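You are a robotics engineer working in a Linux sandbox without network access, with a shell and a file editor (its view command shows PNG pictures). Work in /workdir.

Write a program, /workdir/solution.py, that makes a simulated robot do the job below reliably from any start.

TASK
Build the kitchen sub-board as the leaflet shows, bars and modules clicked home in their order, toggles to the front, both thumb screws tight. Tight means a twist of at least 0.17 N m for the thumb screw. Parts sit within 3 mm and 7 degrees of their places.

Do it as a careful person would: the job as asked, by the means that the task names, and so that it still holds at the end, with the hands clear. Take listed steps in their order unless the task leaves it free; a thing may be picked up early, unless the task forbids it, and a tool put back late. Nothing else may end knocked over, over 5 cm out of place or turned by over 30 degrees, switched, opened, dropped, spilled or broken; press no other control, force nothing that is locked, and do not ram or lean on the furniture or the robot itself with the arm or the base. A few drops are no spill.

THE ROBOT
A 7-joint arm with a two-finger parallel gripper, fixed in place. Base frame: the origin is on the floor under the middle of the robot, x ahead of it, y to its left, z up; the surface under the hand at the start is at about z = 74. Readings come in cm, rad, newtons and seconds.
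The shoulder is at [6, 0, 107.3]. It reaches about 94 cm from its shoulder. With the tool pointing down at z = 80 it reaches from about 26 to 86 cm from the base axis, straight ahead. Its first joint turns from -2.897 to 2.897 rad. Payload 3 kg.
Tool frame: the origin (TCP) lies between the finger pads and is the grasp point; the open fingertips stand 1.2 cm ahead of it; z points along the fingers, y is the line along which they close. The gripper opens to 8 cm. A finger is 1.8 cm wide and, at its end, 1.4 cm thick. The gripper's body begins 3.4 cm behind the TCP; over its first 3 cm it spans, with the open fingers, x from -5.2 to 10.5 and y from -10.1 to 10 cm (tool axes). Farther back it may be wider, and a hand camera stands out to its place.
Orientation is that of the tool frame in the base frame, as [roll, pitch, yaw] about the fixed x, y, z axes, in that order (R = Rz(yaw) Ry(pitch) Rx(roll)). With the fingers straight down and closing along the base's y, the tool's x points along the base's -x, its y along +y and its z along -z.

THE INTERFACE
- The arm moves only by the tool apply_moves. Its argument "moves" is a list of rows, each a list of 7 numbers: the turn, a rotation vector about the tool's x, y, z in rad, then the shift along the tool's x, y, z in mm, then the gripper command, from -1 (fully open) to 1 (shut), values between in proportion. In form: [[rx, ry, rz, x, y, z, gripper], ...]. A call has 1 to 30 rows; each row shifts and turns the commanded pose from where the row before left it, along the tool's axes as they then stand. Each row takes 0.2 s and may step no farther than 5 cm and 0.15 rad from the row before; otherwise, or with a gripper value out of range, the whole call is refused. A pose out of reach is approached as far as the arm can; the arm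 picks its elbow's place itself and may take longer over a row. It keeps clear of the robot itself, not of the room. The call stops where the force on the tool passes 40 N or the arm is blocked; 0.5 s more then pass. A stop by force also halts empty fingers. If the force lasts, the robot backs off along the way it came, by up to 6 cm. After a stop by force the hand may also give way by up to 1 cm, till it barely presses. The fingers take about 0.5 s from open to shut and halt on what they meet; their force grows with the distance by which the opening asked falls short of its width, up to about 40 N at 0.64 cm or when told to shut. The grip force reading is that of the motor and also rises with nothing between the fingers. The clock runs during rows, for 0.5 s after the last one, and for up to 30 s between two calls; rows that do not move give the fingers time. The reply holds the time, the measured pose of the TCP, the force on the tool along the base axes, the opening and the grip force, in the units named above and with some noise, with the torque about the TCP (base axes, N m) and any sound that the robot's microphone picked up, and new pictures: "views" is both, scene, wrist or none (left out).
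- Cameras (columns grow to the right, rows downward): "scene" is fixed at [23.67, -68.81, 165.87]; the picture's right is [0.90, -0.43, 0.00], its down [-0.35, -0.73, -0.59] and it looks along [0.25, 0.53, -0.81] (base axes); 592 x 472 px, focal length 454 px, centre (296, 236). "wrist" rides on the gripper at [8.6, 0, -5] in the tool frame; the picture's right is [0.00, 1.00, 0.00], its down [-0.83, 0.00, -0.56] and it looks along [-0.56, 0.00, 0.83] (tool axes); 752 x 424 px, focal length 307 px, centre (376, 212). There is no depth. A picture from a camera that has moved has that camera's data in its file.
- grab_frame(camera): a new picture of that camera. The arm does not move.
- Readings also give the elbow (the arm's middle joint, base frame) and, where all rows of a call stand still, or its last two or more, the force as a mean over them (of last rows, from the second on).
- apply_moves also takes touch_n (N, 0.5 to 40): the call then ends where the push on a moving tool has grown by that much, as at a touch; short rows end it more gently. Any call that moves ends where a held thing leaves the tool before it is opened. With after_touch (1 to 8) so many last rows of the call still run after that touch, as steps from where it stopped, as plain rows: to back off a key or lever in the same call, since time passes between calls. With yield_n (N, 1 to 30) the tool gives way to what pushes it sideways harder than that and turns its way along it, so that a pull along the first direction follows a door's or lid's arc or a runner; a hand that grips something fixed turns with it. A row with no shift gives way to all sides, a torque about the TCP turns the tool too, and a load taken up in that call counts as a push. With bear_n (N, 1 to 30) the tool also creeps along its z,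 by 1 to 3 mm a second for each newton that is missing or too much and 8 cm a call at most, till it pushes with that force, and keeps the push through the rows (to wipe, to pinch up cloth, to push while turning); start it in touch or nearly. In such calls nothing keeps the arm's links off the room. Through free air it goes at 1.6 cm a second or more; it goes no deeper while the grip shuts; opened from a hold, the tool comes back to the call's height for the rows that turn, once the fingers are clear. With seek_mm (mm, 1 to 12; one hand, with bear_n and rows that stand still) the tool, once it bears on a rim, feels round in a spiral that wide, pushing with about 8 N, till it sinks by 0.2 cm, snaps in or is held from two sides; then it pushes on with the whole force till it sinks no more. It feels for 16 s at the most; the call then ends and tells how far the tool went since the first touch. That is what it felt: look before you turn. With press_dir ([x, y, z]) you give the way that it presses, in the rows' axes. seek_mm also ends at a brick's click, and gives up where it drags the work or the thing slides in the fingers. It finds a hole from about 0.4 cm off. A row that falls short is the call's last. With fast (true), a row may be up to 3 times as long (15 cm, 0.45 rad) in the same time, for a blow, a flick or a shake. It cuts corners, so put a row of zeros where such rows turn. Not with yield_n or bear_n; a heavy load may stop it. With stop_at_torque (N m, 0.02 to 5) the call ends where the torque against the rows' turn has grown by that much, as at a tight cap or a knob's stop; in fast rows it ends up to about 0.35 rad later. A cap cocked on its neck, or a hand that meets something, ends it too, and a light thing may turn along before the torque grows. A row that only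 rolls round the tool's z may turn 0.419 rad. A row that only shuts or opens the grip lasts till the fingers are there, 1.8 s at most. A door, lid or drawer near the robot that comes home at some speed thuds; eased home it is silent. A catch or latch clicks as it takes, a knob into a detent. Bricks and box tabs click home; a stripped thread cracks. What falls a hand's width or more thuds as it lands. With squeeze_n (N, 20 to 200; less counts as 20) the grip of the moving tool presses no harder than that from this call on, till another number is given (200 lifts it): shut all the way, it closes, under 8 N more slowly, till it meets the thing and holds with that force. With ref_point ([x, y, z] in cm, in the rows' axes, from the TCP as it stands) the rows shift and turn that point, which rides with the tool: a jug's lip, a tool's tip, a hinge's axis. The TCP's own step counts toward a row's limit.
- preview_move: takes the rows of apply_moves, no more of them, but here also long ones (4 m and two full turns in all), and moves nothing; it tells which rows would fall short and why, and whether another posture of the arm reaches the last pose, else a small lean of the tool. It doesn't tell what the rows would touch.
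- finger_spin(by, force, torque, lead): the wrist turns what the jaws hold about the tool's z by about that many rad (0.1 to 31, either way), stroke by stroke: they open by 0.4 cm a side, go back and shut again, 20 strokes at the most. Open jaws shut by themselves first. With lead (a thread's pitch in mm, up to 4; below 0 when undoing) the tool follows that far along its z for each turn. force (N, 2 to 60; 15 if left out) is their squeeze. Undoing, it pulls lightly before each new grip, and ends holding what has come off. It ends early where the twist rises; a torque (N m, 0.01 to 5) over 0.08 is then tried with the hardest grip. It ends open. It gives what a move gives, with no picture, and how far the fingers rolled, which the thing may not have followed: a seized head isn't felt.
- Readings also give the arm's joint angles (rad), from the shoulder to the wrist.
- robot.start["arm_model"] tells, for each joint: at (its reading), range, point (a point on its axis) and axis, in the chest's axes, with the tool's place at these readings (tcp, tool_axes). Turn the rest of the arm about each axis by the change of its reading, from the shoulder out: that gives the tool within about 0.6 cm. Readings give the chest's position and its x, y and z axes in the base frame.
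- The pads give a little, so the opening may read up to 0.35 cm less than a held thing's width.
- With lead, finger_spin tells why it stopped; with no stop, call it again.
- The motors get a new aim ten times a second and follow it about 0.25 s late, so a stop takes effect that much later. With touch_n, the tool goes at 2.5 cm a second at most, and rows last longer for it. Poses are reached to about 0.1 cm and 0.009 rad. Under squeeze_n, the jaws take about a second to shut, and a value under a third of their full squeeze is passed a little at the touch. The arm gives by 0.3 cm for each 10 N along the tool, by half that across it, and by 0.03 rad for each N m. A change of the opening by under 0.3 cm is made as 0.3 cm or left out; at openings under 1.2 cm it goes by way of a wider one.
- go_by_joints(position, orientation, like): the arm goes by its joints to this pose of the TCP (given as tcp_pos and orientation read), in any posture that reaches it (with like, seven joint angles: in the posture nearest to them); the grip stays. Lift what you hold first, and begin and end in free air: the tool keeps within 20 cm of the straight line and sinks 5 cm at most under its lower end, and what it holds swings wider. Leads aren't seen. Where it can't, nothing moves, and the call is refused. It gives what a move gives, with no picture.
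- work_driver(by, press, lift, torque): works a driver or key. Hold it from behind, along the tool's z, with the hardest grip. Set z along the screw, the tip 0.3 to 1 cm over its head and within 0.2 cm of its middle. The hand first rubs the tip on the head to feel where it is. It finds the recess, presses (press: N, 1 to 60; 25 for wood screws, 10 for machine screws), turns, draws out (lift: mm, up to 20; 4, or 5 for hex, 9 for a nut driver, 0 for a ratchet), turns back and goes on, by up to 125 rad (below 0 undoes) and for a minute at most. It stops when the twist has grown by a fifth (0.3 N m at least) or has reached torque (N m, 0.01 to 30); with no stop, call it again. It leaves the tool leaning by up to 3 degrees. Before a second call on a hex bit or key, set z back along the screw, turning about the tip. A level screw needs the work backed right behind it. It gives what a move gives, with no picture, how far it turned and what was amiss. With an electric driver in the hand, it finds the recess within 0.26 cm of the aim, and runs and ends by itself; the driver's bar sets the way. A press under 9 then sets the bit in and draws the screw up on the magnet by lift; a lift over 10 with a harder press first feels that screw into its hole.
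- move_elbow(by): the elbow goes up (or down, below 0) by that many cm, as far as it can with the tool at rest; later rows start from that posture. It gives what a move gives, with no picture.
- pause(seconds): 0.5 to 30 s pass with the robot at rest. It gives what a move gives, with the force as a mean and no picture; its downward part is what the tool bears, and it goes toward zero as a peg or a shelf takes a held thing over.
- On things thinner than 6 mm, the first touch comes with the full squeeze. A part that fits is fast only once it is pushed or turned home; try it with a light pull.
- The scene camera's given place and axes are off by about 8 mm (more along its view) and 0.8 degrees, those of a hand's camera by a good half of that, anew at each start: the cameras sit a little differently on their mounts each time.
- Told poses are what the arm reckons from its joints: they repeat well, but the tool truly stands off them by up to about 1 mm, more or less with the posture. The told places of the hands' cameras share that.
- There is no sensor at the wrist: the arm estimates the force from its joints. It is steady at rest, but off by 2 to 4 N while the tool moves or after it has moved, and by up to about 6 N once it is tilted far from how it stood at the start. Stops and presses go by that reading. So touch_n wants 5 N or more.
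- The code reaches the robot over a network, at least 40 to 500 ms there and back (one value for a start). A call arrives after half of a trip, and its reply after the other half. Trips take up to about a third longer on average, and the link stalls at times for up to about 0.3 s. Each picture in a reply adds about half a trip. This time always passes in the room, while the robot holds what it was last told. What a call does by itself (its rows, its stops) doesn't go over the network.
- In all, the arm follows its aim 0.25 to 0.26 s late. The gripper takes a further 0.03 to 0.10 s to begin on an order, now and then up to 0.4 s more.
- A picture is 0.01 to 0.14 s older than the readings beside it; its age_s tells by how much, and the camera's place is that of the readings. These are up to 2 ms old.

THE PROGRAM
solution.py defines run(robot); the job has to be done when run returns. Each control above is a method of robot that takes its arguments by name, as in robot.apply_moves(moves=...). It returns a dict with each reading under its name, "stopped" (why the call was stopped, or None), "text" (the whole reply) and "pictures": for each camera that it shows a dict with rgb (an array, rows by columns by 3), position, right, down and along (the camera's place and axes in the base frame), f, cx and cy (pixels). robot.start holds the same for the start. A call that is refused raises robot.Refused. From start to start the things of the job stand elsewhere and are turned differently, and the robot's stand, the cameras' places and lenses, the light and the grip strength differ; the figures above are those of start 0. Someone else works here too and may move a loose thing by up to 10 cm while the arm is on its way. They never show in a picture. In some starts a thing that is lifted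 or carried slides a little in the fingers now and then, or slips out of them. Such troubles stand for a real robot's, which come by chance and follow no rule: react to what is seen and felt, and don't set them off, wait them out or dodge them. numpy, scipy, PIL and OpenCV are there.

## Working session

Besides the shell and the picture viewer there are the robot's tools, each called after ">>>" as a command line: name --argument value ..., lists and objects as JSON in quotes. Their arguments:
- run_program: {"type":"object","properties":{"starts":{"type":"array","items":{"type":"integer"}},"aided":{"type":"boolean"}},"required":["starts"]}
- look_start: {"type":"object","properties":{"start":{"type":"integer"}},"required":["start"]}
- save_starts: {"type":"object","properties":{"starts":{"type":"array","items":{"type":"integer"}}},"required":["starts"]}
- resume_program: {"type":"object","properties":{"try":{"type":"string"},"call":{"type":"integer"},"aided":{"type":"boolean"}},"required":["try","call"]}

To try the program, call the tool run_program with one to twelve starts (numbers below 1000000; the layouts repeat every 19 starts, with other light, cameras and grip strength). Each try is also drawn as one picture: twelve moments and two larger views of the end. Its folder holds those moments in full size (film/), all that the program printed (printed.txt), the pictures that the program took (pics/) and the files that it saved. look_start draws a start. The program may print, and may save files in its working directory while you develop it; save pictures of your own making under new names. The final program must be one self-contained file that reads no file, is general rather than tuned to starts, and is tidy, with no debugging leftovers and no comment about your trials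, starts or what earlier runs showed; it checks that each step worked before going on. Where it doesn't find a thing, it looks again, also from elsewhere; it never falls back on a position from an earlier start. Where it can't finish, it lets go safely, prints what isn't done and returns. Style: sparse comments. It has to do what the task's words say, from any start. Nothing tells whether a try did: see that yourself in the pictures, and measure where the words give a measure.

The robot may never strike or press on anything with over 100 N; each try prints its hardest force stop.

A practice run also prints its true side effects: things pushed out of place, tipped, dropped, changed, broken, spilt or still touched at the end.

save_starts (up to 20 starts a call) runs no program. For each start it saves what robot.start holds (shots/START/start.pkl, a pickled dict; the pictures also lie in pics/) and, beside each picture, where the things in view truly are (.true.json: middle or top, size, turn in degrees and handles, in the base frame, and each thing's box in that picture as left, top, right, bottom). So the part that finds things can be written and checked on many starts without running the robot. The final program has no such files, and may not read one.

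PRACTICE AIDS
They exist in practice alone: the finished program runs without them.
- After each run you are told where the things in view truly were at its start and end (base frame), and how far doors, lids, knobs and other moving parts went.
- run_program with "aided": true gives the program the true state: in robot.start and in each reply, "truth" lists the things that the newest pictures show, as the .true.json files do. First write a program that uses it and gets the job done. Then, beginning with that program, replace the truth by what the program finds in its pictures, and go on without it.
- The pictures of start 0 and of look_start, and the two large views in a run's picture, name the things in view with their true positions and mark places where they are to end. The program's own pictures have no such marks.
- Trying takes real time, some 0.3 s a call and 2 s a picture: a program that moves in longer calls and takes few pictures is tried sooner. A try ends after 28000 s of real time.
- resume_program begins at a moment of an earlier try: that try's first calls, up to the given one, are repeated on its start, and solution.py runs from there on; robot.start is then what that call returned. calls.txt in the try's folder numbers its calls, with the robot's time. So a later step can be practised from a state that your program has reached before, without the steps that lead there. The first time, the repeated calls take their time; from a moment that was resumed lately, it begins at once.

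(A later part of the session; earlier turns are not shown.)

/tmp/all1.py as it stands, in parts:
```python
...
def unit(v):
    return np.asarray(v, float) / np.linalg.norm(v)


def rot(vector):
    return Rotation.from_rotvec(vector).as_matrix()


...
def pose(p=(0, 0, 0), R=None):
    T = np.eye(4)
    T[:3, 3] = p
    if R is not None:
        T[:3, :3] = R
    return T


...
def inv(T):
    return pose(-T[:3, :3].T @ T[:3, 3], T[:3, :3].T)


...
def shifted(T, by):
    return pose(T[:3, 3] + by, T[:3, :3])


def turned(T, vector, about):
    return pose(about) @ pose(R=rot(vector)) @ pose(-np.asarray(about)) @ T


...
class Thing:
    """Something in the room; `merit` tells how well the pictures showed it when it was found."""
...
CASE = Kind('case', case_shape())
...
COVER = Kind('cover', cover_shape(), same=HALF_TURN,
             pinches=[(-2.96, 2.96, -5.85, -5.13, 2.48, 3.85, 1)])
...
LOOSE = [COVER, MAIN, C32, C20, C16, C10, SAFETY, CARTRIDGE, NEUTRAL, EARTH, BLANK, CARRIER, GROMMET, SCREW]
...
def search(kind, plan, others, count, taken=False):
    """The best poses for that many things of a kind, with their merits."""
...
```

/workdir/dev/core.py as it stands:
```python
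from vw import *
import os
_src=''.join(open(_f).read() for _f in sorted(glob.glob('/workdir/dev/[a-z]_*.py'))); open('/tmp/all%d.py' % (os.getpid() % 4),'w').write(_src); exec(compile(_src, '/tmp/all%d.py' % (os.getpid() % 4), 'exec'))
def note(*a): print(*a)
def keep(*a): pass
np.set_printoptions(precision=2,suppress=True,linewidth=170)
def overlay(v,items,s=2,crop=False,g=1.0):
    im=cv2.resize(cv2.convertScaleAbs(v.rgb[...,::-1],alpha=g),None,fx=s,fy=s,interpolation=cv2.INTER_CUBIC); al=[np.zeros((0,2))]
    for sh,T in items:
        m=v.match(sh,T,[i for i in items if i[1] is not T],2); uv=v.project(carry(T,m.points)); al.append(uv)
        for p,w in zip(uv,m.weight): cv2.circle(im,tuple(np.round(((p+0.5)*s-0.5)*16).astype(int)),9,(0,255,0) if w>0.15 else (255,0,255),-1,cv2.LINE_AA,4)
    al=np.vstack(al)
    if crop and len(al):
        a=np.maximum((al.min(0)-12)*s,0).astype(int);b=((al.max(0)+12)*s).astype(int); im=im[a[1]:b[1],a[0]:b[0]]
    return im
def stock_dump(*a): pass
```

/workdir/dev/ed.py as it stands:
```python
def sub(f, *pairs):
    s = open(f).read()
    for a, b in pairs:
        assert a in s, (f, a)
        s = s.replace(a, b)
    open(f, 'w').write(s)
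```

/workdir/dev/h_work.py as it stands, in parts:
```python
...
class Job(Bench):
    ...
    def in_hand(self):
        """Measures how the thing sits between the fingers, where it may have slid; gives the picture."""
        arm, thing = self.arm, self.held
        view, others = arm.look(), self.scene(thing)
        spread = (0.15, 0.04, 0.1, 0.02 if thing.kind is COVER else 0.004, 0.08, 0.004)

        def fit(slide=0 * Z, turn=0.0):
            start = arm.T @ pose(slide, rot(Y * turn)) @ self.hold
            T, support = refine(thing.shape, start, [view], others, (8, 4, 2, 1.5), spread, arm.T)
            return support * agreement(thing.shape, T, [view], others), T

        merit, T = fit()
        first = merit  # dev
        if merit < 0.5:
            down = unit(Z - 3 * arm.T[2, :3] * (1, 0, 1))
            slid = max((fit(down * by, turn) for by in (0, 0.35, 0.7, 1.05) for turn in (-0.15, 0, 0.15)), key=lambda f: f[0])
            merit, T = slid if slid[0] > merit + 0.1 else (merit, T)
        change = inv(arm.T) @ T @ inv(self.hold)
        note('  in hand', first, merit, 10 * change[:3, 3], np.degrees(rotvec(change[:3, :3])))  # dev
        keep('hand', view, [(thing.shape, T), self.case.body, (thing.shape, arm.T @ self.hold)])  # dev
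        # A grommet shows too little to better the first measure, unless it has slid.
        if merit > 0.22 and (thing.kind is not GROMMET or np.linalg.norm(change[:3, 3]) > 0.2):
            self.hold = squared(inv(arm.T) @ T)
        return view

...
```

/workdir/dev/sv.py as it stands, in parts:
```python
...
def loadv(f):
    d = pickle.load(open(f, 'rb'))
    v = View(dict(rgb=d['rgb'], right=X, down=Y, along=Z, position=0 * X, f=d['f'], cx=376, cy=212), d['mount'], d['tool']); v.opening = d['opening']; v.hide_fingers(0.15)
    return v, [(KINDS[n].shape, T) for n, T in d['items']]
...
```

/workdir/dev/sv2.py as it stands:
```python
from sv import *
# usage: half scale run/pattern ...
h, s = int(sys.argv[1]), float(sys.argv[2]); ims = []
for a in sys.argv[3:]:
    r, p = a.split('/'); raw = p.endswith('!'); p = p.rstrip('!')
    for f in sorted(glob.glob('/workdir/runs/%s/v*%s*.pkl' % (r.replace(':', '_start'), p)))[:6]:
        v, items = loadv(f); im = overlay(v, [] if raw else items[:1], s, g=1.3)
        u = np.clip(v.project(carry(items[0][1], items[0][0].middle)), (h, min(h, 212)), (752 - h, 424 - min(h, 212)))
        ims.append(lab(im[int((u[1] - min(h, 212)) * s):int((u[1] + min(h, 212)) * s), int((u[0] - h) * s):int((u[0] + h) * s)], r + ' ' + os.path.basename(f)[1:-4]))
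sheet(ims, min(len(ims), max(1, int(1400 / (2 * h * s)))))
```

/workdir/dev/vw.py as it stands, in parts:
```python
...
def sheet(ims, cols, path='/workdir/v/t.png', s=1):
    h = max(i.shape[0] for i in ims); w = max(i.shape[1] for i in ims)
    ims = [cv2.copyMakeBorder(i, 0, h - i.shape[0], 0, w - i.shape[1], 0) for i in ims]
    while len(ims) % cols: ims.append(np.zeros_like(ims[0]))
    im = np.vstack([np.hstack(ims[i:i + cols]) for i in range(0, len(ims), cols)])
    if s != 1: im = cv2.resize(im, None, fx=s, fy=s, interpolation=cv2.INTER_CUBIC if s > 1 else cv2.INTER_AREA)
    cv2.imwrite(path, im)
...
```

```bash
cd /workdir/dev; export OMP_NUM_THREADS=1 OPENBLAS_NUM_THREADS=1; python sv2.py 212 1.05 028:47/0785_hand 028:50/0806_hand 028:48/0590_hand 028:47/0792_hand! 028:50/0812_hand! 028:48/0596_hand!
```

```text
(no output)
```

View /workdir/v/t.png

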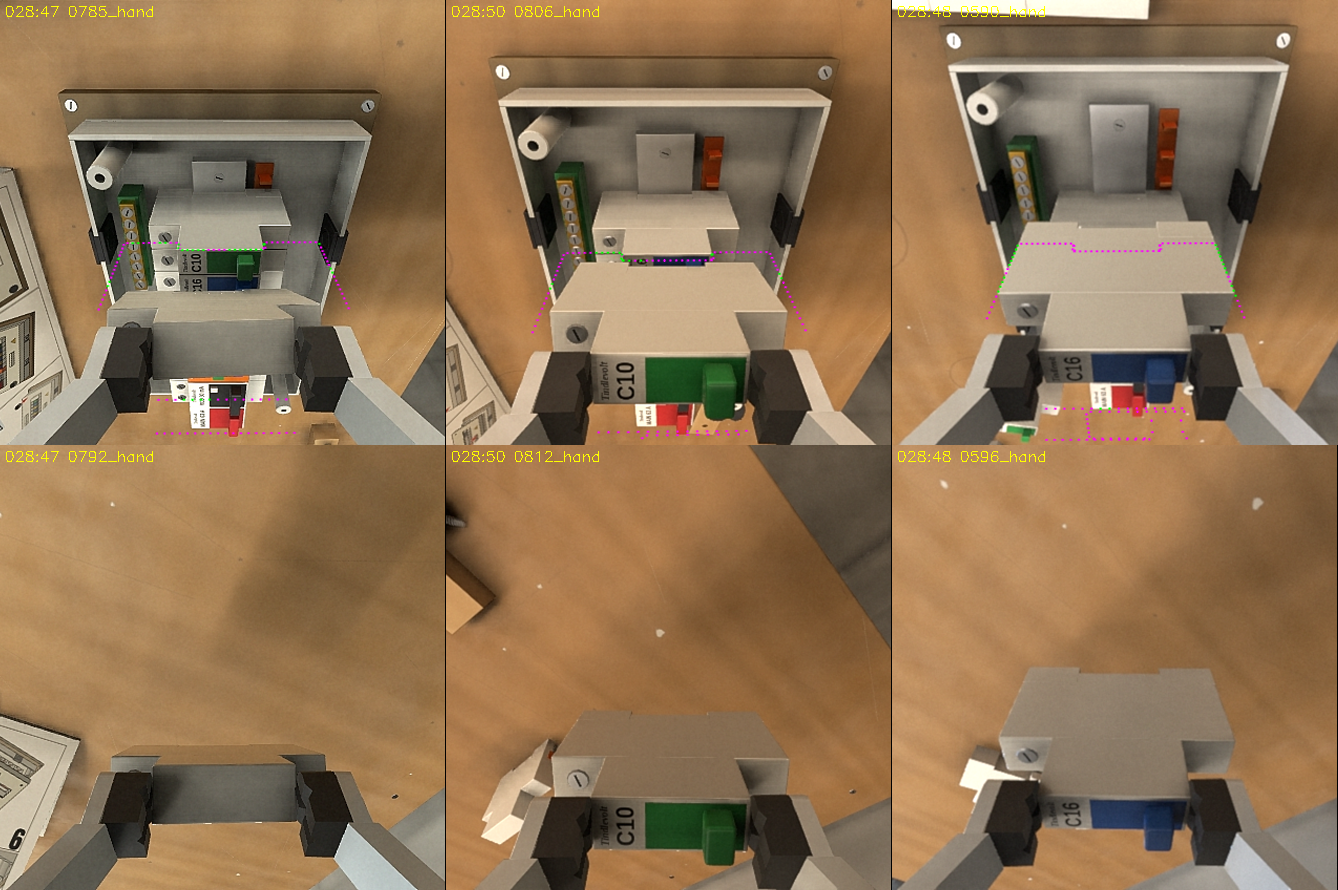

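```bash
cd /workdir/dev; export OMP_NUM_THREADS=1 OPENBLAS_NUM_THREADS=1; cat sv.py; cat > t18.py <<'E'
import glob, re, collections, numpy as np
S = collections.defaultdict(list); big = []
for f in sorted(glob.glob('/workdir/runs/02[5-9]*/log.txt')):
    cur = None
    for l in open(f):
        w = l.split()
        if len(w) > 2 and w[1] == '==':
            m = re.search(r'== (.*?) (final|aside|rough)', l); cur = m and (m.group(1).split()[-1] if 'breaker' in l else m.group(1), m.group(2))
        if len(w) > 4 and w[1:3] == ['in', 'hand']:
            v = [np.array(x.split(), float) for x in re.findall(r'\[([^\]]*)\]', l)]
            S[cur].append(float(w[4]))
            if float(w[4]) < 0.27 or np.linalg.norm(v[0]) > 2.5 or np.abs(v[1]).max() > 4: big.append((f.split('/')[3], cur, ' '.join(l.split())))
for k, v in sorted(S.items(), key=lambda kv: str(kv[0])): print(k, len(v), np.round(np.percentile(v, [0, 3, 10, 50, 100]), 2))
for b in big: print(*b)
E
python t18.py
```

```text
from core import *
KINDS = {k.name: k for k in LOOSE + [BLOCK, CASE, LEAFLET]}
def loadv(f):
    d = pickle.load(open(f, 'rb'))
    v = View(dict(rgb=d['rgb'], right=X, down=Y, along=Z, position=0 * X, f=d['f'], cx=376, cy=212), d['mount'], d['tool']); v.opening = d['opening']; v.hide_fingers(0.15)
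    return v, [(KINDS[n].shape, T) for n, T in d['items']]
if __name__ == '__main__':
    # usage: run pattern[,pattern] [half-size px] [scale] [raw]
    fs = sorted(f for p in sys.argv[2].split(',') for f in glob.glob('/workdir/runs/%s*/v*%s*.pkl' % (sys.argv[1], p))); ims = []
    h = int(sys.argv[3]) if len(sys.argv) > 3 else 110; s = float(sys.argv[4]) if len(sys.argv) > 4 else 2
    for f in fs[:12]:
        v, items = loadv(f); im = overlay(v, [] if len(sys.argv) > 5 else items, s)
        u = np.clip(v.project(carry(items[0][1], items[0][0].middle)), (h, min(h, 212)), (752 - h, 424 - min(h, 212)))
        ims.append(lab(im[int((u[1] - min(h, 212)) * s):int((u[1] + min(h, 212)) * s), int((u[0] - h) * s):int((u[0] + h) * s)], os.path.basename(f)[1:-4] if len(fs) < 2 else f.split('/')[-2][4:] + ' ' + os.path.basename(f)[1:-4]))
    sheet(ims, min(len(ims), max(1, int(1400 / (2 * h * s)))))
('blank module', 'aside') 20 [0.5  0.51 0.52 0.71 0.94]
('blank module', 'final') 40 [0.   0.2  0.47 0.68 0.87]
('breaker', 'aside') 34 [0.42 0.44 0.51 0.62 0.85]
('breaker', 'final') 233 [0.04 0.33 0.52 0.65 0.83]
('cover', 'final') 38 [0.28 0.34 0.36 0.44 0.64]
('earth bar', 'aside') 13 [0.41 0.44 0.48 0.66 0.8 ]
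('earth bar', 'final') 36 [0.37 0.41 0.48 0.64 0.84]
('grommet', 'aside') 21 [0.44 0.46 0.49 0.59 0.75]
('grommet', 'final') 175 [0.29 0.36 0.41 0.54 0.79]
('main switch', 'aside') 8 [0.51 0.52 0.55 0.69 0.82]
('main switch', 'final') 39 [0.52 0.57 0.58 0.67 0.8 ]
('neutral bar', 'aside') 12 [0.18 0.19 0.23 0.64 0.82]
('neutral bar', 'final') 38 [0.23 0.26 0.3  0.46 0.78]
('safety switch', 'aside') 3 [0.71 0.71 0.72 0.75 0.76]
('safety switch', 'final') 38 [0.56 0.56 0.59 0.69 0.82]
('surge carrier', 'aside') 28 [0.38 0.39 0.4  0.62 0.89]
('surge carrier', 'final') 38 [0.42 0.44 0.5  0.63 0.77]
('surge cartridge', 'aside') 35 [0.56 0.58 0.65 0.83 0.91]
('surge cartridge', 'final') 38 [0.54 0.7  0.74 0.83 0.9 ]
('thumb screw', 'aside') 3 [0.   0.   0.   0.   0.41]
('thumb screw', 'final') 74 [0.43 0.44 0.47 0.56 0.68]
025_start31 ('grommet', 'final') 52 in hand 0.49 0.63 [ 0.56 -0.06 3.5 ] [ 0.03 -6.15 -0.01]
025_start31 ('grommet', 'final') 175 in hand 0.29 0.57 [ 0.87 -0.01 10.91] [ 0.03 -6.79 0. ]
025_start31 ('grommet', 'aside') 428 in hand 0.33 0.49 [-4.36 0.12 5.25] [-0.02 -0.65 0.02]
025_start31 ('main switch', 'aside') 718 in hand 0.68 0.68 [0.29 0.02 0.44] [-0.01 -4.11 0.05]
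025_start31 ('breaker', 'aside') 956 in hand 0.19 0.65 [-2.19 -0.14 7.6 ] [ 0.05 0.75 -0.03]
025_start31 ('breaker', 'aside') 1177 in hand 0.28 0.54 [-0.89 0.01 10.37] [-0.01 0.09 0. ]
025_start32 ('grommet', 'aside') 296 in hand 0.46 0.62 [-4.83 -0.09 4.64] [ 0.03 -2.58 0.03]
025_start32 ('breaker', 'aside') 1484 in hand 0.19 0.73 [-0.54 -0.04 4.39] [0.01 3.61 0.03]
025_start32 ('breaker', 'final') 1552 in hand 0.12 0.12 [-0.29 0.02 0.11] [0.01 0.36 0. ]
025_start32 ('cover', 'final') 1792 in hand 0.12 0.53 [ 0.68 -0.09 4.3 ] [-0.44 0.05 -0. ]
026_start35 ('breaker', 'final') 586 in hand 0.19 0.19 [ 0.09 0.05 -0.21] [ 0. -0.52 0.01]
026_start36 ('neutral bar', 'aside') 336 in hand 0.03 0.18 [ 2.78 -0. 6.58] [-0. 7.56 0. ]
026_start36 ('neutral bar', 'final') 354 in hand 0.26 0.26 [-0.27 -0.1 0.06] [-0.01 1.42 0.01]
026_start36 ('neutral bar', 'final') 358 in hand 0.23 0.23 [ 0.04 -0.05 0.01] [-0. 0.64 0.01]
026_start36 ('surge carrier', 'final') 493 in hand 0.25 0.59 [-0.61 0.07 6.58] [-0.1 3.2 0.06]
026_start37 ('thumb screw', 'aside') 666 in hand 0.00 0.00 [-0. 0. -0.] [-0. -0. -0.]
026_start46 ('cover', 'final') 693 in hand 0.09 0.43 [0.14 0.49 6.55] [-0.66 -0.37 0.07]
027_start40 ('grommet', 'final') 55 in hand 0.48 0.67 [-0.83 0.03 -0.56] [-0.01 -9.69 0. ]
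027_start40 ('grommet', 'final') 187 in hand 0.37 0.52 [-0.73 0.04 -0.46] [ 0.01 9.86 -0. ]
027_start42 ('neutral bar', 'aside') 243 in hand 0.10 0.21 [ 1.15 -0. 3.27] [-0. 9.57 -0. ]
027_start42 ('safety switch', 'final') 349 in hand 0.18 0.62 [-0.07 -0.04 6.26] [-0.02 0.43 0.02]
027_start44 ('cover', 'final') 578 in hand 0.19 0.51 [0.47 0.03 3.07] [-0.2 0.02 0.11]
027_start44 ('thumb screw', 'final') 629 in hand 0.35 0.47 [0.89 0.03 0.87] [ 0. -5.53 -0. ]
028_start45 ('surge carrier', 'aside') 311 in hand 0.52 0.52 [-0.1 0.06 0.53] [ 0.01 -4.65 0.01]
028_start47 ('blank module', 'final') 785 in hand 0.15 0.15 [-0.21 -0.02 0.09] [ 0.01 -1.26 0. ]
028_start47 ('blank module', 'final') 792 in hand 0.00 0.00 [-0.02 -0. -0.02] [-0. -0.05 0. ]
028_start48 ('breaker', 'final') 590 in hand 0.09 0.09 [0.12 0. 0.01] [-0. 0.16 -0. ]
028_start48 ('breaker', 'final') 596 in hand 0.05 0.05 [ 0.06 0.08 -0.07] [-0.02 0.89 -0.01]
028_start50 ('grommet', 'final') 135 in hand 0.42 0.58 [-0.92 0.05 -0.39] [0.02 8.95 0. ]
028_start50 ('breaker', 'final') 806 in hand 0.11 0.11 [-0.07 -0.02 0.05] [ 0.01 -1.54 -0. ]
028_start50 ('breaker', 'final') 812 in hand 0.04 0.04 [-0.37 0.07 0.09] [-0.01 -1.88 -0.01]
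028_start53 ('thumb screw', 'aside') 659 in hand 0.00 0.00 [0. 0. 0.] [0. 0. 0.]
```

```bash
cd /workdir/dev; export OMP_NUM_THREADS=1 OPENBLAS_NUM_THREADS=1; python - <<'E'
from ed import sub
sub('h_work.py', ('''        def fit(slide=0 * Z, turn=0.0):
            start = arm.T @ pose(slide, rot(Y * turn)) @ self.hold
''', '''        def fit(slide=0.0, turn=0.0):
            start = arm.T @ turned(shifted(self.hold, slide * down), Y * turn, Z * min(slide, 0.8))
'''), ('''        spread = (0.15, 0.04, 0.1, 0.02 if thing.kind is COVER else 0.004, 0.08, 0.004)
''', '''        spread = (0.15, 0.04, 0.1, 0.02 if thing.kind is COVER else 0.004, 0.08, 0.004)
        down = unit(Z - 3 * arm.T[2, :3] * (1, 0, 1))
'''), ('''        if merit < 0.5:
            down = unit(Z - 3 * arm.T[2, :3] * (1, 0, 1))
            slid = max((fit(down * by, turn) for by in (0, 0.35, 0.7, 1.05) for turn in (-0.15, 0, 0.15)), key=lambda f: f[0])
            merit, T = slid if slid[0] > merit + 0.1 else (merit, T)
''', '''        for enough, slides, turns in ((0.5, 4, 1), (0.35, 7, 4)):
            if merit < enough:
                starts = itertools.product(0.35 * np.arange(slides), 0.15 * np.arange(-turns, turns + 1))
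                slid = max(itertools.starmap(fit, starts), key=lambda f: f[0])
                merit, T = slid if slid[0] > merit + 0.1 else (merit, T)
'''))
E
cat > t19.py <<'E'
from sv import *
import types, time
ims = []
for a in sys.argv[1:]:
    r, n = a.split('/'); v, items = loadv('/workdir/runs/%s/v%04d_hand.pkl' % (r.replace(':', '_start'), int(n)))
    kind = next(k for k in LOOSE if k.shape is items[0][0])
    job = Job.__new__(Job); job.held = Thing(kind, items[2][1]); job.hold = inv(v.tool) @ items[2][1]; job.case = Thing(CASE, items[1][1]); job.things = [job.case, job.held]
    job.arm = types.SimpleNamespace(T=v.tool, look=lambda: v); t = time.time(); print(a, kind.name, end=' '); job.in_hand(); print('%.1fs' % (time.time() - t))
    T = v.tool @ job.hold; im = overlay(v, [(kind.shape, T)], 1, g=1.3); ims.append(lab(im[120:, 206:546], a))
sheet(ims, 4)
E
python t19.py 028:47/785 028:47/792 028:48/590 028:48/596 028:50/806 028:50/812 025:32/1552 026:35/586 026:36/336 027:42/243 026:36/354 026:37/666
```

```text
028:47/785 blank module   in hand 0.12591007906732563 0.263786125904378 [-7.2  -0.01 18.81] [  0.  -34.2  -0. ]
1.5s
028:47/792 blank module   in hand 0.0007129416803383101 0.15522293467928114 [-0.46  0.   -0.28] [  0.   -37.6   -0.01]
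0.7s
028:48/590 16 A breaker   in hand 0.09002886677588029 0.7239514095739896 [ 0.03 -0.03 16.01] [-0.05  0.4   0.01]
1.7s
028:48/596 16 A breaker   in hand 0.054371631041340386 0.41540552377795464 [-0.95  0.16 16.52] [-0.07  0.57  0.01]
0.8s
028:50/806 10 A breaker   in hand 0.1242893050302169 0.6760384092327093 [-2.08  0.02 18.19] [ -0.08 -18.9    0.01]
1.6s
028:50/812 10 A breaker   in hand 0.010716928955763391 0.44411966402701525 [-4.86 -0.23 19.7 ] [  0.   -19.35   0.04]
0.8s
025:32/1552 20 A breaker   in hand 0.09178976528891866 0.09178976528891866 [-0.32  0.01  0.12] [0.01 0.41 0.  ]
1.6s
026:35/586 32 A breaker   in hand 0.09547766909543959 0.09547766909543959 [ 0.05  0.04 -0.18] [ 0.01 -0.52  0.01]
1.6s
026:36/336 neutral bar   in hand 0.014792682643733951 0.12485378660013678 [1.26 0.   3.1 ] [0.   8.02 0.  ]
0.7s
027:42/243 neutral bar   in hand 0.09956409402510441 0.31652729400118296 [ 1.98 -0.01  5.59] [ 0.  17.1 -0. ]
1.5s
026:36/354 neutral bar   in hand 0.24989251075309182 0.24989251075309182 [-0.2  -0.12 -0.02] [0.   1.64 0.01]
1.7s
026:37/666 thumb screw   in hand 0.0 0.0 [-0.  0. -0.] [-0.  0.  0.]
0.6s
```

View /workdir/v/t.png

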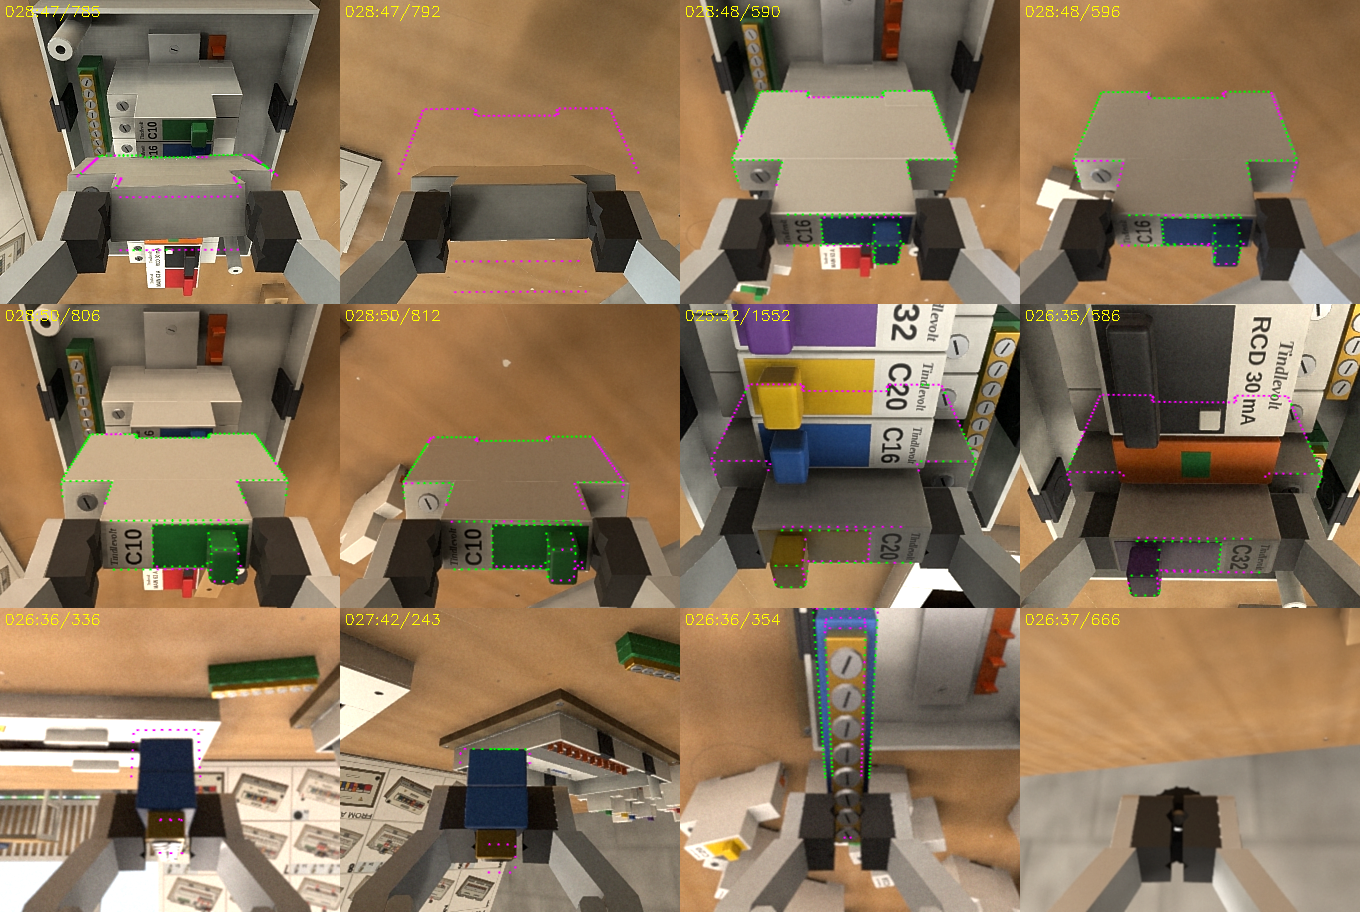

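```bash
cd /workdir/dev; ls; wc -l [a-z]_*.py; cat h_work.py
```

```text
a_geom.py
b_parts.py
ba0.py
c_view.py
cal
case.pkl
core.py
d_find.py
d_free.py
ds.py
e_arm.py
ed.py
f1.py
f2.py
f3.py
f4.py
f_plan.py
g_job.py
h3.npy
h3b.npy
h_work.py
harness.py
i_main.py
lg.sh
lg2.sh
m1.py
m2.py
meas.py
mem.sh
mk.sh
o1.py
p1.py
p2.py
p3.py
p4.py
plib.py
st.py
sta.py
sv.py
sv2.py
t1.py
t10.py
t11.py
t12.py
t13.py
t14.py
t15.py
t16.py
t17.py
t18.py
t19.py
t2.py
t3.py
t4.py
t5.py
t6.py
t7.py
t8.py
t9.py
vw.py
x1.py
x2.py
x3.py
x4.py
x5.py
   182 a_geom.py
   178 b_parts.py
   158 c_view.py
   311 d_find.py
   164 d_free.py
   259 e_arm.py
   354 f_plan.py
   267 g_job.py
   429 h_work.py
    12 i_main.py
  2314 total


# ---------------------------------------------------------------- the work

TWIST = 0.28
PATIENCE = 30


class Job(Bench):
    def __init__(self, robot):
        super().__init__(robot)
        self.steps = leaflet_steps()
        self.move = self.spot = None
        self.fresh = self.inspected = False
        self.mishaps = Trouble, robot.Refused, ValueError

    # ------------------------------------------------------------ taking and setting down

    def refit(self, thing, T, views, rise=1e-5):
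        others = self.scene(thing)
        T, support = refine(thing.shape, T, views, others, (6, 3, 2, 1.5), (1, 1, rise, 1e-6, 1e-6, 0.3))
        return support * agreement(thing.shape, T, views, others), T

    def relook(self, thing, views):
        """Fits a thing anew where it is thought to be; gives the merit."""
        merit, T = self.refit(thing, thing.T, views)
        if merit < 0.75 * thing.merit:
            starts = [shifted(thing.T, rot(Z * turn) @ X * 0.7) for turn in np.arange(6) * np.pi / 3]
            merit, T = max([(merit, T)] + [self.refit(thing, start, views) for start in starts],
                           key=lambda fit: fit[0] + 0.05 * (fit[1] is T))
        note('  relook %.2f/%.2f' % (merit, thing.merit), 10 * (T - thing.T)[:3, 3], np.degrees(angle_between(T, thing.T)))  # dev
        if merit > max(0.2, 0.55 * thing.merit):
            thing.T = T
        elif not self.fresh or (merit < 0.12 and agreement(*thing.body, views, self.scene(thing), unseen=2) < 2):
            keep('lost', views[-1], [thing.body])  # dev
            self.forget(thing)
            raise Trouble('the %s is not where it was' % thing.kind.name)
        return merit

    def check_neighbours(self, thing, view):
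        for other in self.loose():
            seen = sample(view.clear, view.project(carry(other.T, other.shape.corners))).mean() > 0.6
            if other is not thing and seen and np.linalg.norm(other.middle - thing.middle) < 16 + other.shape.radius:
                if agreement(other.shape, other.T, [view], self.scene(other), unseen=1.0) < 0.3:
                    keep('neighbour', view, [other.body])  # dev
                    self.spot = other.middle
                    raise Trouble('the %s has been moved' % other.kind.name)

    def learn_facing(self, thing):
        """Looks at the two sides of a thing of which only one bears a mark."""
        mark = thing.T[:3, 2 if thing.kind is CARTRIDGE else 1] * (1 if thing.kind is CARTRIDGE else -1)
        outward = heading(thing.middle - self.arm.model.shoulder)
        sides = [heading(-mark), heading(mark)] if abs(mark[2]) < 0.8 else [outward, outward + 1]
        views = []
        for side in sides:
            views += self.glance(thing.middle, side, 0.85 if abs(mark[2]) < 0.8 else 1.2, 21)
            if views:
                self.relook(thing, views)
                thing.T, vote = facing(thing.kind, thing.T, views, self.scene(thing))
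                note('  facing', vote, thing.T[:3, 1:3].T.ravel())  # dev
                keep('facing', views[-1], [thing.body])  # dev
                thing.facing_known = vote > 0.2
                if thing.facing_known:
                    break

    def lower(self, goal, slack=0.3):
        """Goes straight down to a pose, feeling for anything in the way."""
        arm = self.arm
        above = shifted(goal, Z * (arm.T - goal)[2, 3])
        if self.planner.forearm_room(arm.model.solve([goal], [arm.q])[0])[0] < 0:
            raise Trouble('the forearm would not keep clear')
        arm.settle(above, 0.1)
        arm.nudge((goal - above)[:3, 3], step=0.5, touch_n=8)
        if (arm.T - goal)[2, 3] > slack:
            note('  blocked', arm.T[:3, 3] - goal[:3, 3], arm.force, arm.stopped[:60])  # dev
            raise Trouble('something is in the way')

    def rise(self):
        self.arm.follow([self.raised(self.arm.aim)], step=1.5, touch_n=15)

    def take(self, move):
        arm, thing = self.arm, move.thing
        thing.T, self.spot, self.move = move.source, thing.middle, move
        self.planner.failed.append(thing.T @ move.grip)
        arm.asked = 8
        self.travel(self.raised(shifted(thing.T @ move.grip, 3 * Z)))
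        views = [arm.look()]
        first = self.relook(thing, views)
        if not self.fresh:
            self.check_neighbours(thing, views[0])
        arm.asked = move.opening
        arm.follow([self.raised(shifted(thing.T @ move.grip, 3 * Z))])
        self.lower(thing.T @ move.grip)
        views.append(arm.look())
        merit, T = self.refit(thing, thing.T, views, 0.1)
        note('  second %.2f' % merit, 10 * (T - thing.T)[:3, 3], np.degrees(angle_between(T, thing.T)))  # dev
        if merit > 0.45 * first and near(thing.kind, T, thing.T, 0.4, 0.15):
            thing.T = T
        elif first > 0.35 and merit < 0.3 * first:
            self.forget(thing)
            raise Trouble('the %s is not between the fingers' % thing.kind.name)
        keep('grasp', views[-1], [thing.body])  # dev
        grasp = thing.T @ move.grip
        arm.settle(shifted(grasp, Z * max(0, SKIM - table_room(grasp, move.width)[0])), 0.08)
        if move.rough:
            arm.jaws(0, squeeze_n=20)
            move.width = arm.width
        arm.jaws(move.width - 0.5, squeeze_n=200)
        off = inv(arm.T) @ thing.T @ move.grip
        note('  width', arm.width, arm.reply['finger_force'], 'off', 10 * off[:3, 3], np.degrees(rotvec(off[:3, :3])))  # dev
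        if abs(arm.width - move.width) < 0.3 and arm.width > 0.25:
            self.held, self.hold = thing, pose(off[:3, 3] * (1, 0, 1), rot(rotvec(off[:3, :3]) * Y)) @ inv(move.grip)
            arm.least = max(arm.width - 0.38, 0.12)
            if arm.nudge(Z * 2, step=1, touch_n=20):
                self.planner.failed.pop()
                return
            note('  caught', arm.force, arm.T[:3, 3] - grasp[:3, 3], arm.stopped)  # dev
        self.held, arm.least = None, 0.0
        arm.jaws(move.opening)
        self.forget(thing)
        raise Trouble('the %s does not come with the fingers' % thing.kind.name)

    def in_hand(self):
        """Measures how the thing sits between the fingers, where it may have slid; gives the picture."""
        arm, thing = self.arm, self.held
        view, others = arm.look(), self.scene(thing)
        spread = (0.15, 0.04, 0.1, 0.02 if thing.kind is COVER else 0.004, 0.08, 0.004)
        down = unit(Z - 3 * arm.T[2, :3] * (1, 0, 1))

        def fit(slide=0.0, turn=0.0):
            start = arm.T @ turned(shifted(self.hold, slide * down), Y * turn, Z * min(slide, 0.8))
            T, support = refine(thing.shape, start, [view], others, (8, 4, 2, 1.5), spread, arm.T)
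            return support * agreement(thing.shape, T, [view], others), T

        merit, T = fit()
        first = merit  # dev
        for enough, slides, turns in ((0.5, 4, 1), (0.35, 7, 4)):
            if merit < enough:
                starts = itertools.product(0.35 * np.arange(slides), 0.15 * np.arange(-turns, turns + 1))
                slid = max(itertools.starmap(fit, starts), key=lambda f: f[0])
                merit, T = slid if slid[0] > merit + 0.1 else (merit, T)
        change = inv(arm.T) @ T @ inv(self.hold)
        note('  in hand', first, merit, 10 * change[:3, 3], np.degrees(rotvec(change[:3, :3])))  # dev
        keep('hand', view, [(thing.shape, T), self.case.body, (thing.shape, arm.T @ self.hold)])  # dev
        # A grommet shows too little to better the first measure, unless it has slid.
        if merit > 0.22 and (thing.kind is not GROMMET or np.linalg.norm(change[:3, 3]) > 0.2):
            self.hold = squared(inv(arm.T) @ T)
        return view

    def release(self, opening):
        arm, thing = self.arm, self.held
        thing.T, self.held, arm.least = arm.T @ self.hold, None, 0.0
        arm.jaws(opening)

    def put_down(self):
        """Sets the held thing on a free spot; False if it has to be looked for there."""
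        arm, thing, move, planner = self.arm, self.held, self.move, self.planner
        goal = planner.resting_place(move, self.hold)
        if goal is None:
            raise Trouble('there is no room to set the %s down' % thing.kind.name)
        spots, middle = planner.spots, carry(goal, thing.shape.middle)
        planner.spots = spots[np.linalg.norm(spots[:, :2] - middle[:2], axis=1) > 5]
        self.travel(self.raised(goal @ inv(self.hold)))
        if not move.rough:
            self.in_hand()
        tool = goal @ inv(self.hold)
        floor = shifted(tool, Z * max(-0.3, SKIM - table_room(tool, move.width)[0] - 0.1))
        arm.follow([self.raised(tool)])
        self.lower(shifted(tool, Z * (1.5 if move.rough else 0.8)), 1.0)
        if not arm.stopped:
            arm.settle(shifted(tool, Z * (arm.T - tool)[2, 3]), 0.06)
            arm.nudge(Z * (floor - arm.T)[2, 3], step=0.12, touch_n=6)
        note('  down', 10 * (arm.T - tool)[:3, 3], arm.force, bool(arm.stopped), goal[:3, 3], goal[2, :3])  # dev
        sure = (arm.T - tool)[2, 3] < 0.6 and not move.rough and thing.kind is not SCREW
        self.release(move.width + 1.2)
        planner.spots, thing.T = spots, shifted(goal, Z * (TABLE - thing.shape.lowest(goal)))
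        arm.nudge(Z * 3, step=1)
        if not sure:
            self.forget(thing)
            arm.asked = 8
            self.take_stock(middle)

    def drag(self, thing, tool, by):
        """Slides a thing along under the shut fingertips."""
        arm, grip = self.arm, inv(thing.T) @ tool
        note('== drag', thing.kind.name, thing.middle, tool[:3, 3], by)  # dev
        self.planner.failed.append(tool)
        arm.asked = 8
        self.travel(self.raised(tool))
        self.relook(thing, [arm.look()])
        arm.jaws(0)
        self.lower(shifted(thing.T @ grip, Z * 0.8), 0.6)
        if not arm.nudge(-Z * 1.6, step=0.15, touch_n=5):
            arm.bear(7, 20, by)
        note('  dragged', arm.T[:3, 3] - tool[:3, 3], arm.force, arm.stopped)  # dev
        self.rise()
        thing.T, arm.asked = shifted(thing.T, by), 8
        self.forget(thing)
        self.take_stock(thing.middle)

    # ------------------------------------------------------------ fitting

    def check_case(self, view):
        """Corrects the case's pose by a picture taken right over the place of work."""
        case = next((thing for thing in self.things if thing.fitted and thing.kind is COVER), self.case)
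        others = self.scene(case, self.held) + [(self.held.shape, self.arm.T @ self.hold)]
        T, support = refine(case.shape, case.T, [view], others, (3, 2, 1.5), (0.1, 0.1, 0.05, 1e-4, 1e-4, 0.002))
        note('  case', support, 10 * (T - case.T)[:3, 3] @ T[:3, :3])  # dev
        if support > 0.25 and self.held.kind is not COVER:
            self.move_case(T @ inv(case.T))

    def insert(self, step):
        arm, thing, move, fit = self.arm, self.held, self.move, FITS[step.kind]

        def tool(height=0.0, aside=0.0):
            return self.case.T @ shifted(step.place, (aside, 0, height)) @ inv(self.hold)

        def height():
            return (arm.T - tool())[2, 3]

        def where(what):  # dev
            note('  ' + what, 10 * (inv(self.case.T @ step.place) @ arm.T @ self.hold)[:3, 3], 'F', arm.force @ self.case.T[:3, :3], arm.stopped[15:60])  # dev

        self.spot = tool()[:3, 3]
        self.travel(self.raised(tool(0, fit.aside)))
        self.in_hand()
        arm.follow([self.raised(tool(0, fit.aside))])
        self.lower(tool(fit.entry + 0.45, fit.aside), 0.8)
        for _ in range(3):
            if arm.stopped:
                arm.nudge(Z * max(0.3, fit.entry + 0.45 - height()), step=0.4)
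            self.check_case(self.in_hand())
            if self.planner.gaps(tool()[None], move.width, move.width, self.planner.obstacles(thing)).min() < -0.15:
                raise Trouble('the %s has slid in the fingers' % thing.kind.name)
            arm.settle(tool(fit.entry + 0.35))
            where('over')  # dev
            clicks, arm.asked = arm.clicks, 0 if fit.force > 10 else arm.asked
            arm.nudge(-Z * (fit.entry + 0.6), step=0.15, touch_n=min(10, fit.force))
            where('touch')  # dev
            if height() > fit.inside:
                arm.bear(min(fit.force, 15), 2, seek_mm=3)
                where('seek')  # dev
            if height() < fit.inside:
                break
            arm.nudge(Z * (fit.entry + 0.6 - height()), step=0.4)
        else:
            raise Trouble('the %s does not go in' % thing.kind.name)
        if fit.force > 10:
            arm.bear(fit.force)
            where('press')  # dev
            arm.nudge(Z * GIVE * fit.force)
        step.felt_home = arm.clicks > clicks if fit.clicks else abs(height()) < 0.2
        self.release(move.width + (1.2 if thing.kind is SCREW else RELEASE))
        self.finish(step, thing)

    def finish(self, step, thing):
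        """Presses or screws home a thing that sits in its place, and checks it."""
        thing.T = self.case.T @ step.place
        self.spot, step.presses = thing.middle, step.presses + 1
        self.forget(thing)
        if thing.kind is SCREW:
            step.felt_home = self.tighten(thing)
        self.rise()
        if FITS[thing.kind].spot and not step.felt_home:
            step.felt_home = self.press(thing)
        view, others = self.arm.look(), self.scene()
        T, support = refine(thing.shape, thing.T, [view], others, (6, 3, 2, 1.5), SNUG)
        merit = support * agreement(thing.shape, T, [view], others)
        note('  after', merit, 10 * (inv(thing.T) @ T)[:3, 3], 'home', step.felt_home)  # dev
        keep('after', view, [thing.body, self.case.body])  # dev
        if not step.felt_home or merit < 0.22 or not near(thing.kind, T, thing.T, 0.28, 0.1):
            raise Trouble('the %s is not home' % thing.kind.name)
        self.things.append(thing)
        step.thing, thing.fitted = thing, True

    def upright_pose(self, point, opening, turns):
        """The handiest pose with the fingers down at a point."""
        poses = np.array([pose(point, rot(Z * turn) @ DOWN) for turn in heading(self.case.T[:, 0]) + turns])
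        room = self.planner.gaps(poses, opening, opening, self.planner.obstacles()).min(1)
        cost = self.planner.reach_cost(poses) - 5 * np.minimum(room, 0.4)
        return poses[np.argmin(cost + [0.2 * angle_between(T, self.arm.T) for T in poses])]

    def press(self, thing):
        """Pushes a part with the shut fingertips; tells whether it clicked or stands as low as it should."""
        arm, clicks, fit = self.arm, self.arm.clicks, FITS[thing.kind]
        T = self.upright_pose(carry(thing.T, fit.spot) + 1.2 * Z, 0, np.arange(4) * np.pi / 2)
        arm.asked = 0
        self.travel(self.raised(T))
        self.lower(shifted(T, Z * 0.8), 0.6)
        arm.settle(shifted(T, Z * (arm.T - T)[2, 3]), 0.06)
        arm.nudge(-Z * 1.1, step=0.15, touch_n=8)
        for force in (27, 30) if fit.clicks else (15,):
            if arm.clicks == clicks and (arm.T - T)[2, 3] > -0.25:
                arm.bear(force)
                note('  tip', force, 10 * (inv(T) @ arm.T)[:3, 3] * (1, 1, -1), arm.force)  # dev
        high = (arm.T - T)[2, 3]
        arm.nudge(Z * 1.5, step=0.5)
        self.rise()
        if thing.kind is GROMMET and 0.25 < high < 0.6:
            # Its groove is open on three sides only, so upside down it stands proud.
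            self.things.append(Thing(GROMMET, shifted(turned(thing.T, np.pi * thing.T[:3, 1], thing.middle), Z * high), 0.3))
            raise Trouble('the grommet is upside down')
        return arm.clicks > clicks or -0.18 < high < (0.08 if fit.clicks else 0.18)

    def tighten(self, screw):
        arm = self.arm
        point = carry(screw.T, (0, 0, 3.25))
        if tilts(arm.T[None])[0] > 0.04 or np.linalg.norm(arm.T[:3, 3] - point) > 0.35 or arm.width < 3:
            T = self.upright_pose(point, 3.7, np.arange(8) * np.pi / 4)
            if np.linalg.norm(arm.T[:3, 3] - point) < 3:
                self.rise()
            arm.asked = 3.7
            self.travel(self.raised(T))
            self.lower(T)
            arm.settle(T, 0.05)
        for _ in range(8):
            rolled = arm.spin(by=31, force=15, torque=TWIST, lead=0.7)
            note('  spin', rolled, 10 * (arm.T[:3, 3] - point), arm.stopped)  # dev
            if 'nothing' in arm.stopped or arm.T[2, 3] < point[2] - 1.2:
                break
            if arm.stopped:
                rolled = arm.spin(by=2, force=40, torque=TWIST)
                note('  check', rolled, arm.stopped)  # dev
                if 'twist' in arm.stopped and rolled < 0.3:
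                    return True
        return False

    # ------------------------------------------------------------ the whole job

    def in_case(self, thing):
        return (np.abs(carry(inv(self.case.T), thing.middle)[:2]) < (14.5, 9.3)).all()

    def sits(self, thing, goal, height):
        off = carry(thing.T - goal, thing.shape.middle)
        return np.linalg.norm(off[:2]) < 0.3 and off[2] < height and near(thing.kind, thing.T, goal, 9, 0.3)

    def advance(self, step):
        """Makes one move towards filling a place."""
        kind, goal = step.kind, self.case.T @ step.place
        things = sorted(self.loose(kind), key=lambda thing: (
            not self.in_case(thing), thing.T[2, 2] < 0.9, np.linalg.norm(thing.middle - goal[:3, 3])))
        for thing in things:
            if step.presses and kind.alike is not None and not thing.facing_known:
                thing.T = min(thing.T, thing.T @ kind.alike, key=lambda T: angle_between(T, goal))
            if step.felt_home and self.sits(thing, goal, 0.22):
                step.thing, thing.T, thing.fitted = thing, goal, True
                return
            if step.presses < 2 and self.sits(thing, goal, FITS[kind].inside + 0.1):
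                step.felt_home, self.arm.asked = False, 8
                return self.finish(step, thing)
        step.felt_home, step.presses = False, 0
        strays = [thing for thing in self.loose() if self.in_case(thing) and thing.kind is not kind]
        things = strays or [thing for thing in things if self.in_case(thing)] or things
        if not things:
            raise Trouble('the %s is not in sight' % kind.name)
        self.spot = things[0].middle
        if not things[0].facing_known:
            self.learn_facing(things[0])
        direct = (self.planner.direct(thing, goal) for thing in things if thing.facing_known and not strays)
        move = next(filter(None, itertools.chain(direct, map(self.planner.aside, things))), None)
        if move:
            note('==', move.thing.kind.name, 'final' if move.final else 'rough' if move.rough else 'aside', move.grip[:3, 3], move.width, np.degrees(tilts(np.array([move.source @ move.grip]))), move.thing.middle, 't=%.0f' % self.arm.reply['time_s'])  # dev
            self.take(move)
            return self.insert(step) if move.final else self.put_down()
        slide = self.planner.drag(things[0])
        if not slide:
            self.forget(things[0])
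            raise Trouble('the %s cannot be taken' % things[0].kind.name)
        return self.drag(things[0], *slide)

    def free_hand(self):
        arm = self.arm
        if self.held and not arm.least:
            self.held.T = arm.T @ self.hold
            self.spot = self.held.middle
            self.forget(self.held)
            self.held = None
        self.rise()
        if self.held:
            self.put_down()

    def prepare(self):
        """Surveys the bench, from other places if the first go fails."""
        for skew in (0, 1, -1):
            try:
                return self.survey(skew)
            except self.mishaps as trouble:
                note('TROUBLE', traceback.format_exc())  # dev
                self.things.clear()
                self.arm.mount[:] = np.eye(4)
                if skew < 0:
                    raise trouble

    def build(self):
        """Works through the steps. After any trouble it frees the hand and looks how things lie."""
        troubled, self.spot = any(map(self.missing, LOOSE)), self.case.middle
        while not all(step.done for step in self.steps):
            step = next(step for step in self.steps if not step.done)
            step.moves += 1
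            try:
                self.fresh = troubled
                if troubled:
                    self.free_hand()
                    self.arm.asked, troubled = 8, False
                    self.take_stock(self.spot)
                if step.kind is COVER and not self.inspected:
                    self.inspected = self.inspect()
                else:
                    self.advance(step)
            except self.mishaps as trouble:
                note('TROUBLE', trouble if isinstance(trouble, Trouble) else traceback.format_exc(), self.arm.T[:3, 3], 't=%.0f' % self.arm.reply['time_s'])  # dev
                troubled = True
                step.moves += 1
                if step.moves > PATIENCE:
                    raise trouble
            if step.moves > PATIENCE and not step.done:
                raise Trouble('the %s could not be brought to its place' % step.kind.name)

    def retire(self):
        """Sets down what it may hold and lifts the hand clear."""
        arm = self.arm
        with contextlib.suppress(*self.mishaps):
            if self.held:
                self.free_hand()
        with contextlib.suppress(*self.mishaps):
            if self.held:
                arm.nudge(Z * (TABLE + 1.5 - arm.T[2, 3]), step=0.4, touch_n=6)
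                self.release(arm.width + 1.2)
        arm.follow([self.raised(arm.aim, 20)], touch_n=15)
```

```bash
cd /workdir; cat dev/mk.sh; cat dev/x4.py
```

```text
#!/bin/bash
cd /workdir/dev; cat [a-z]_*.py harness.py $1 > ../solution.py; python -m py_compile ../solution.py
```

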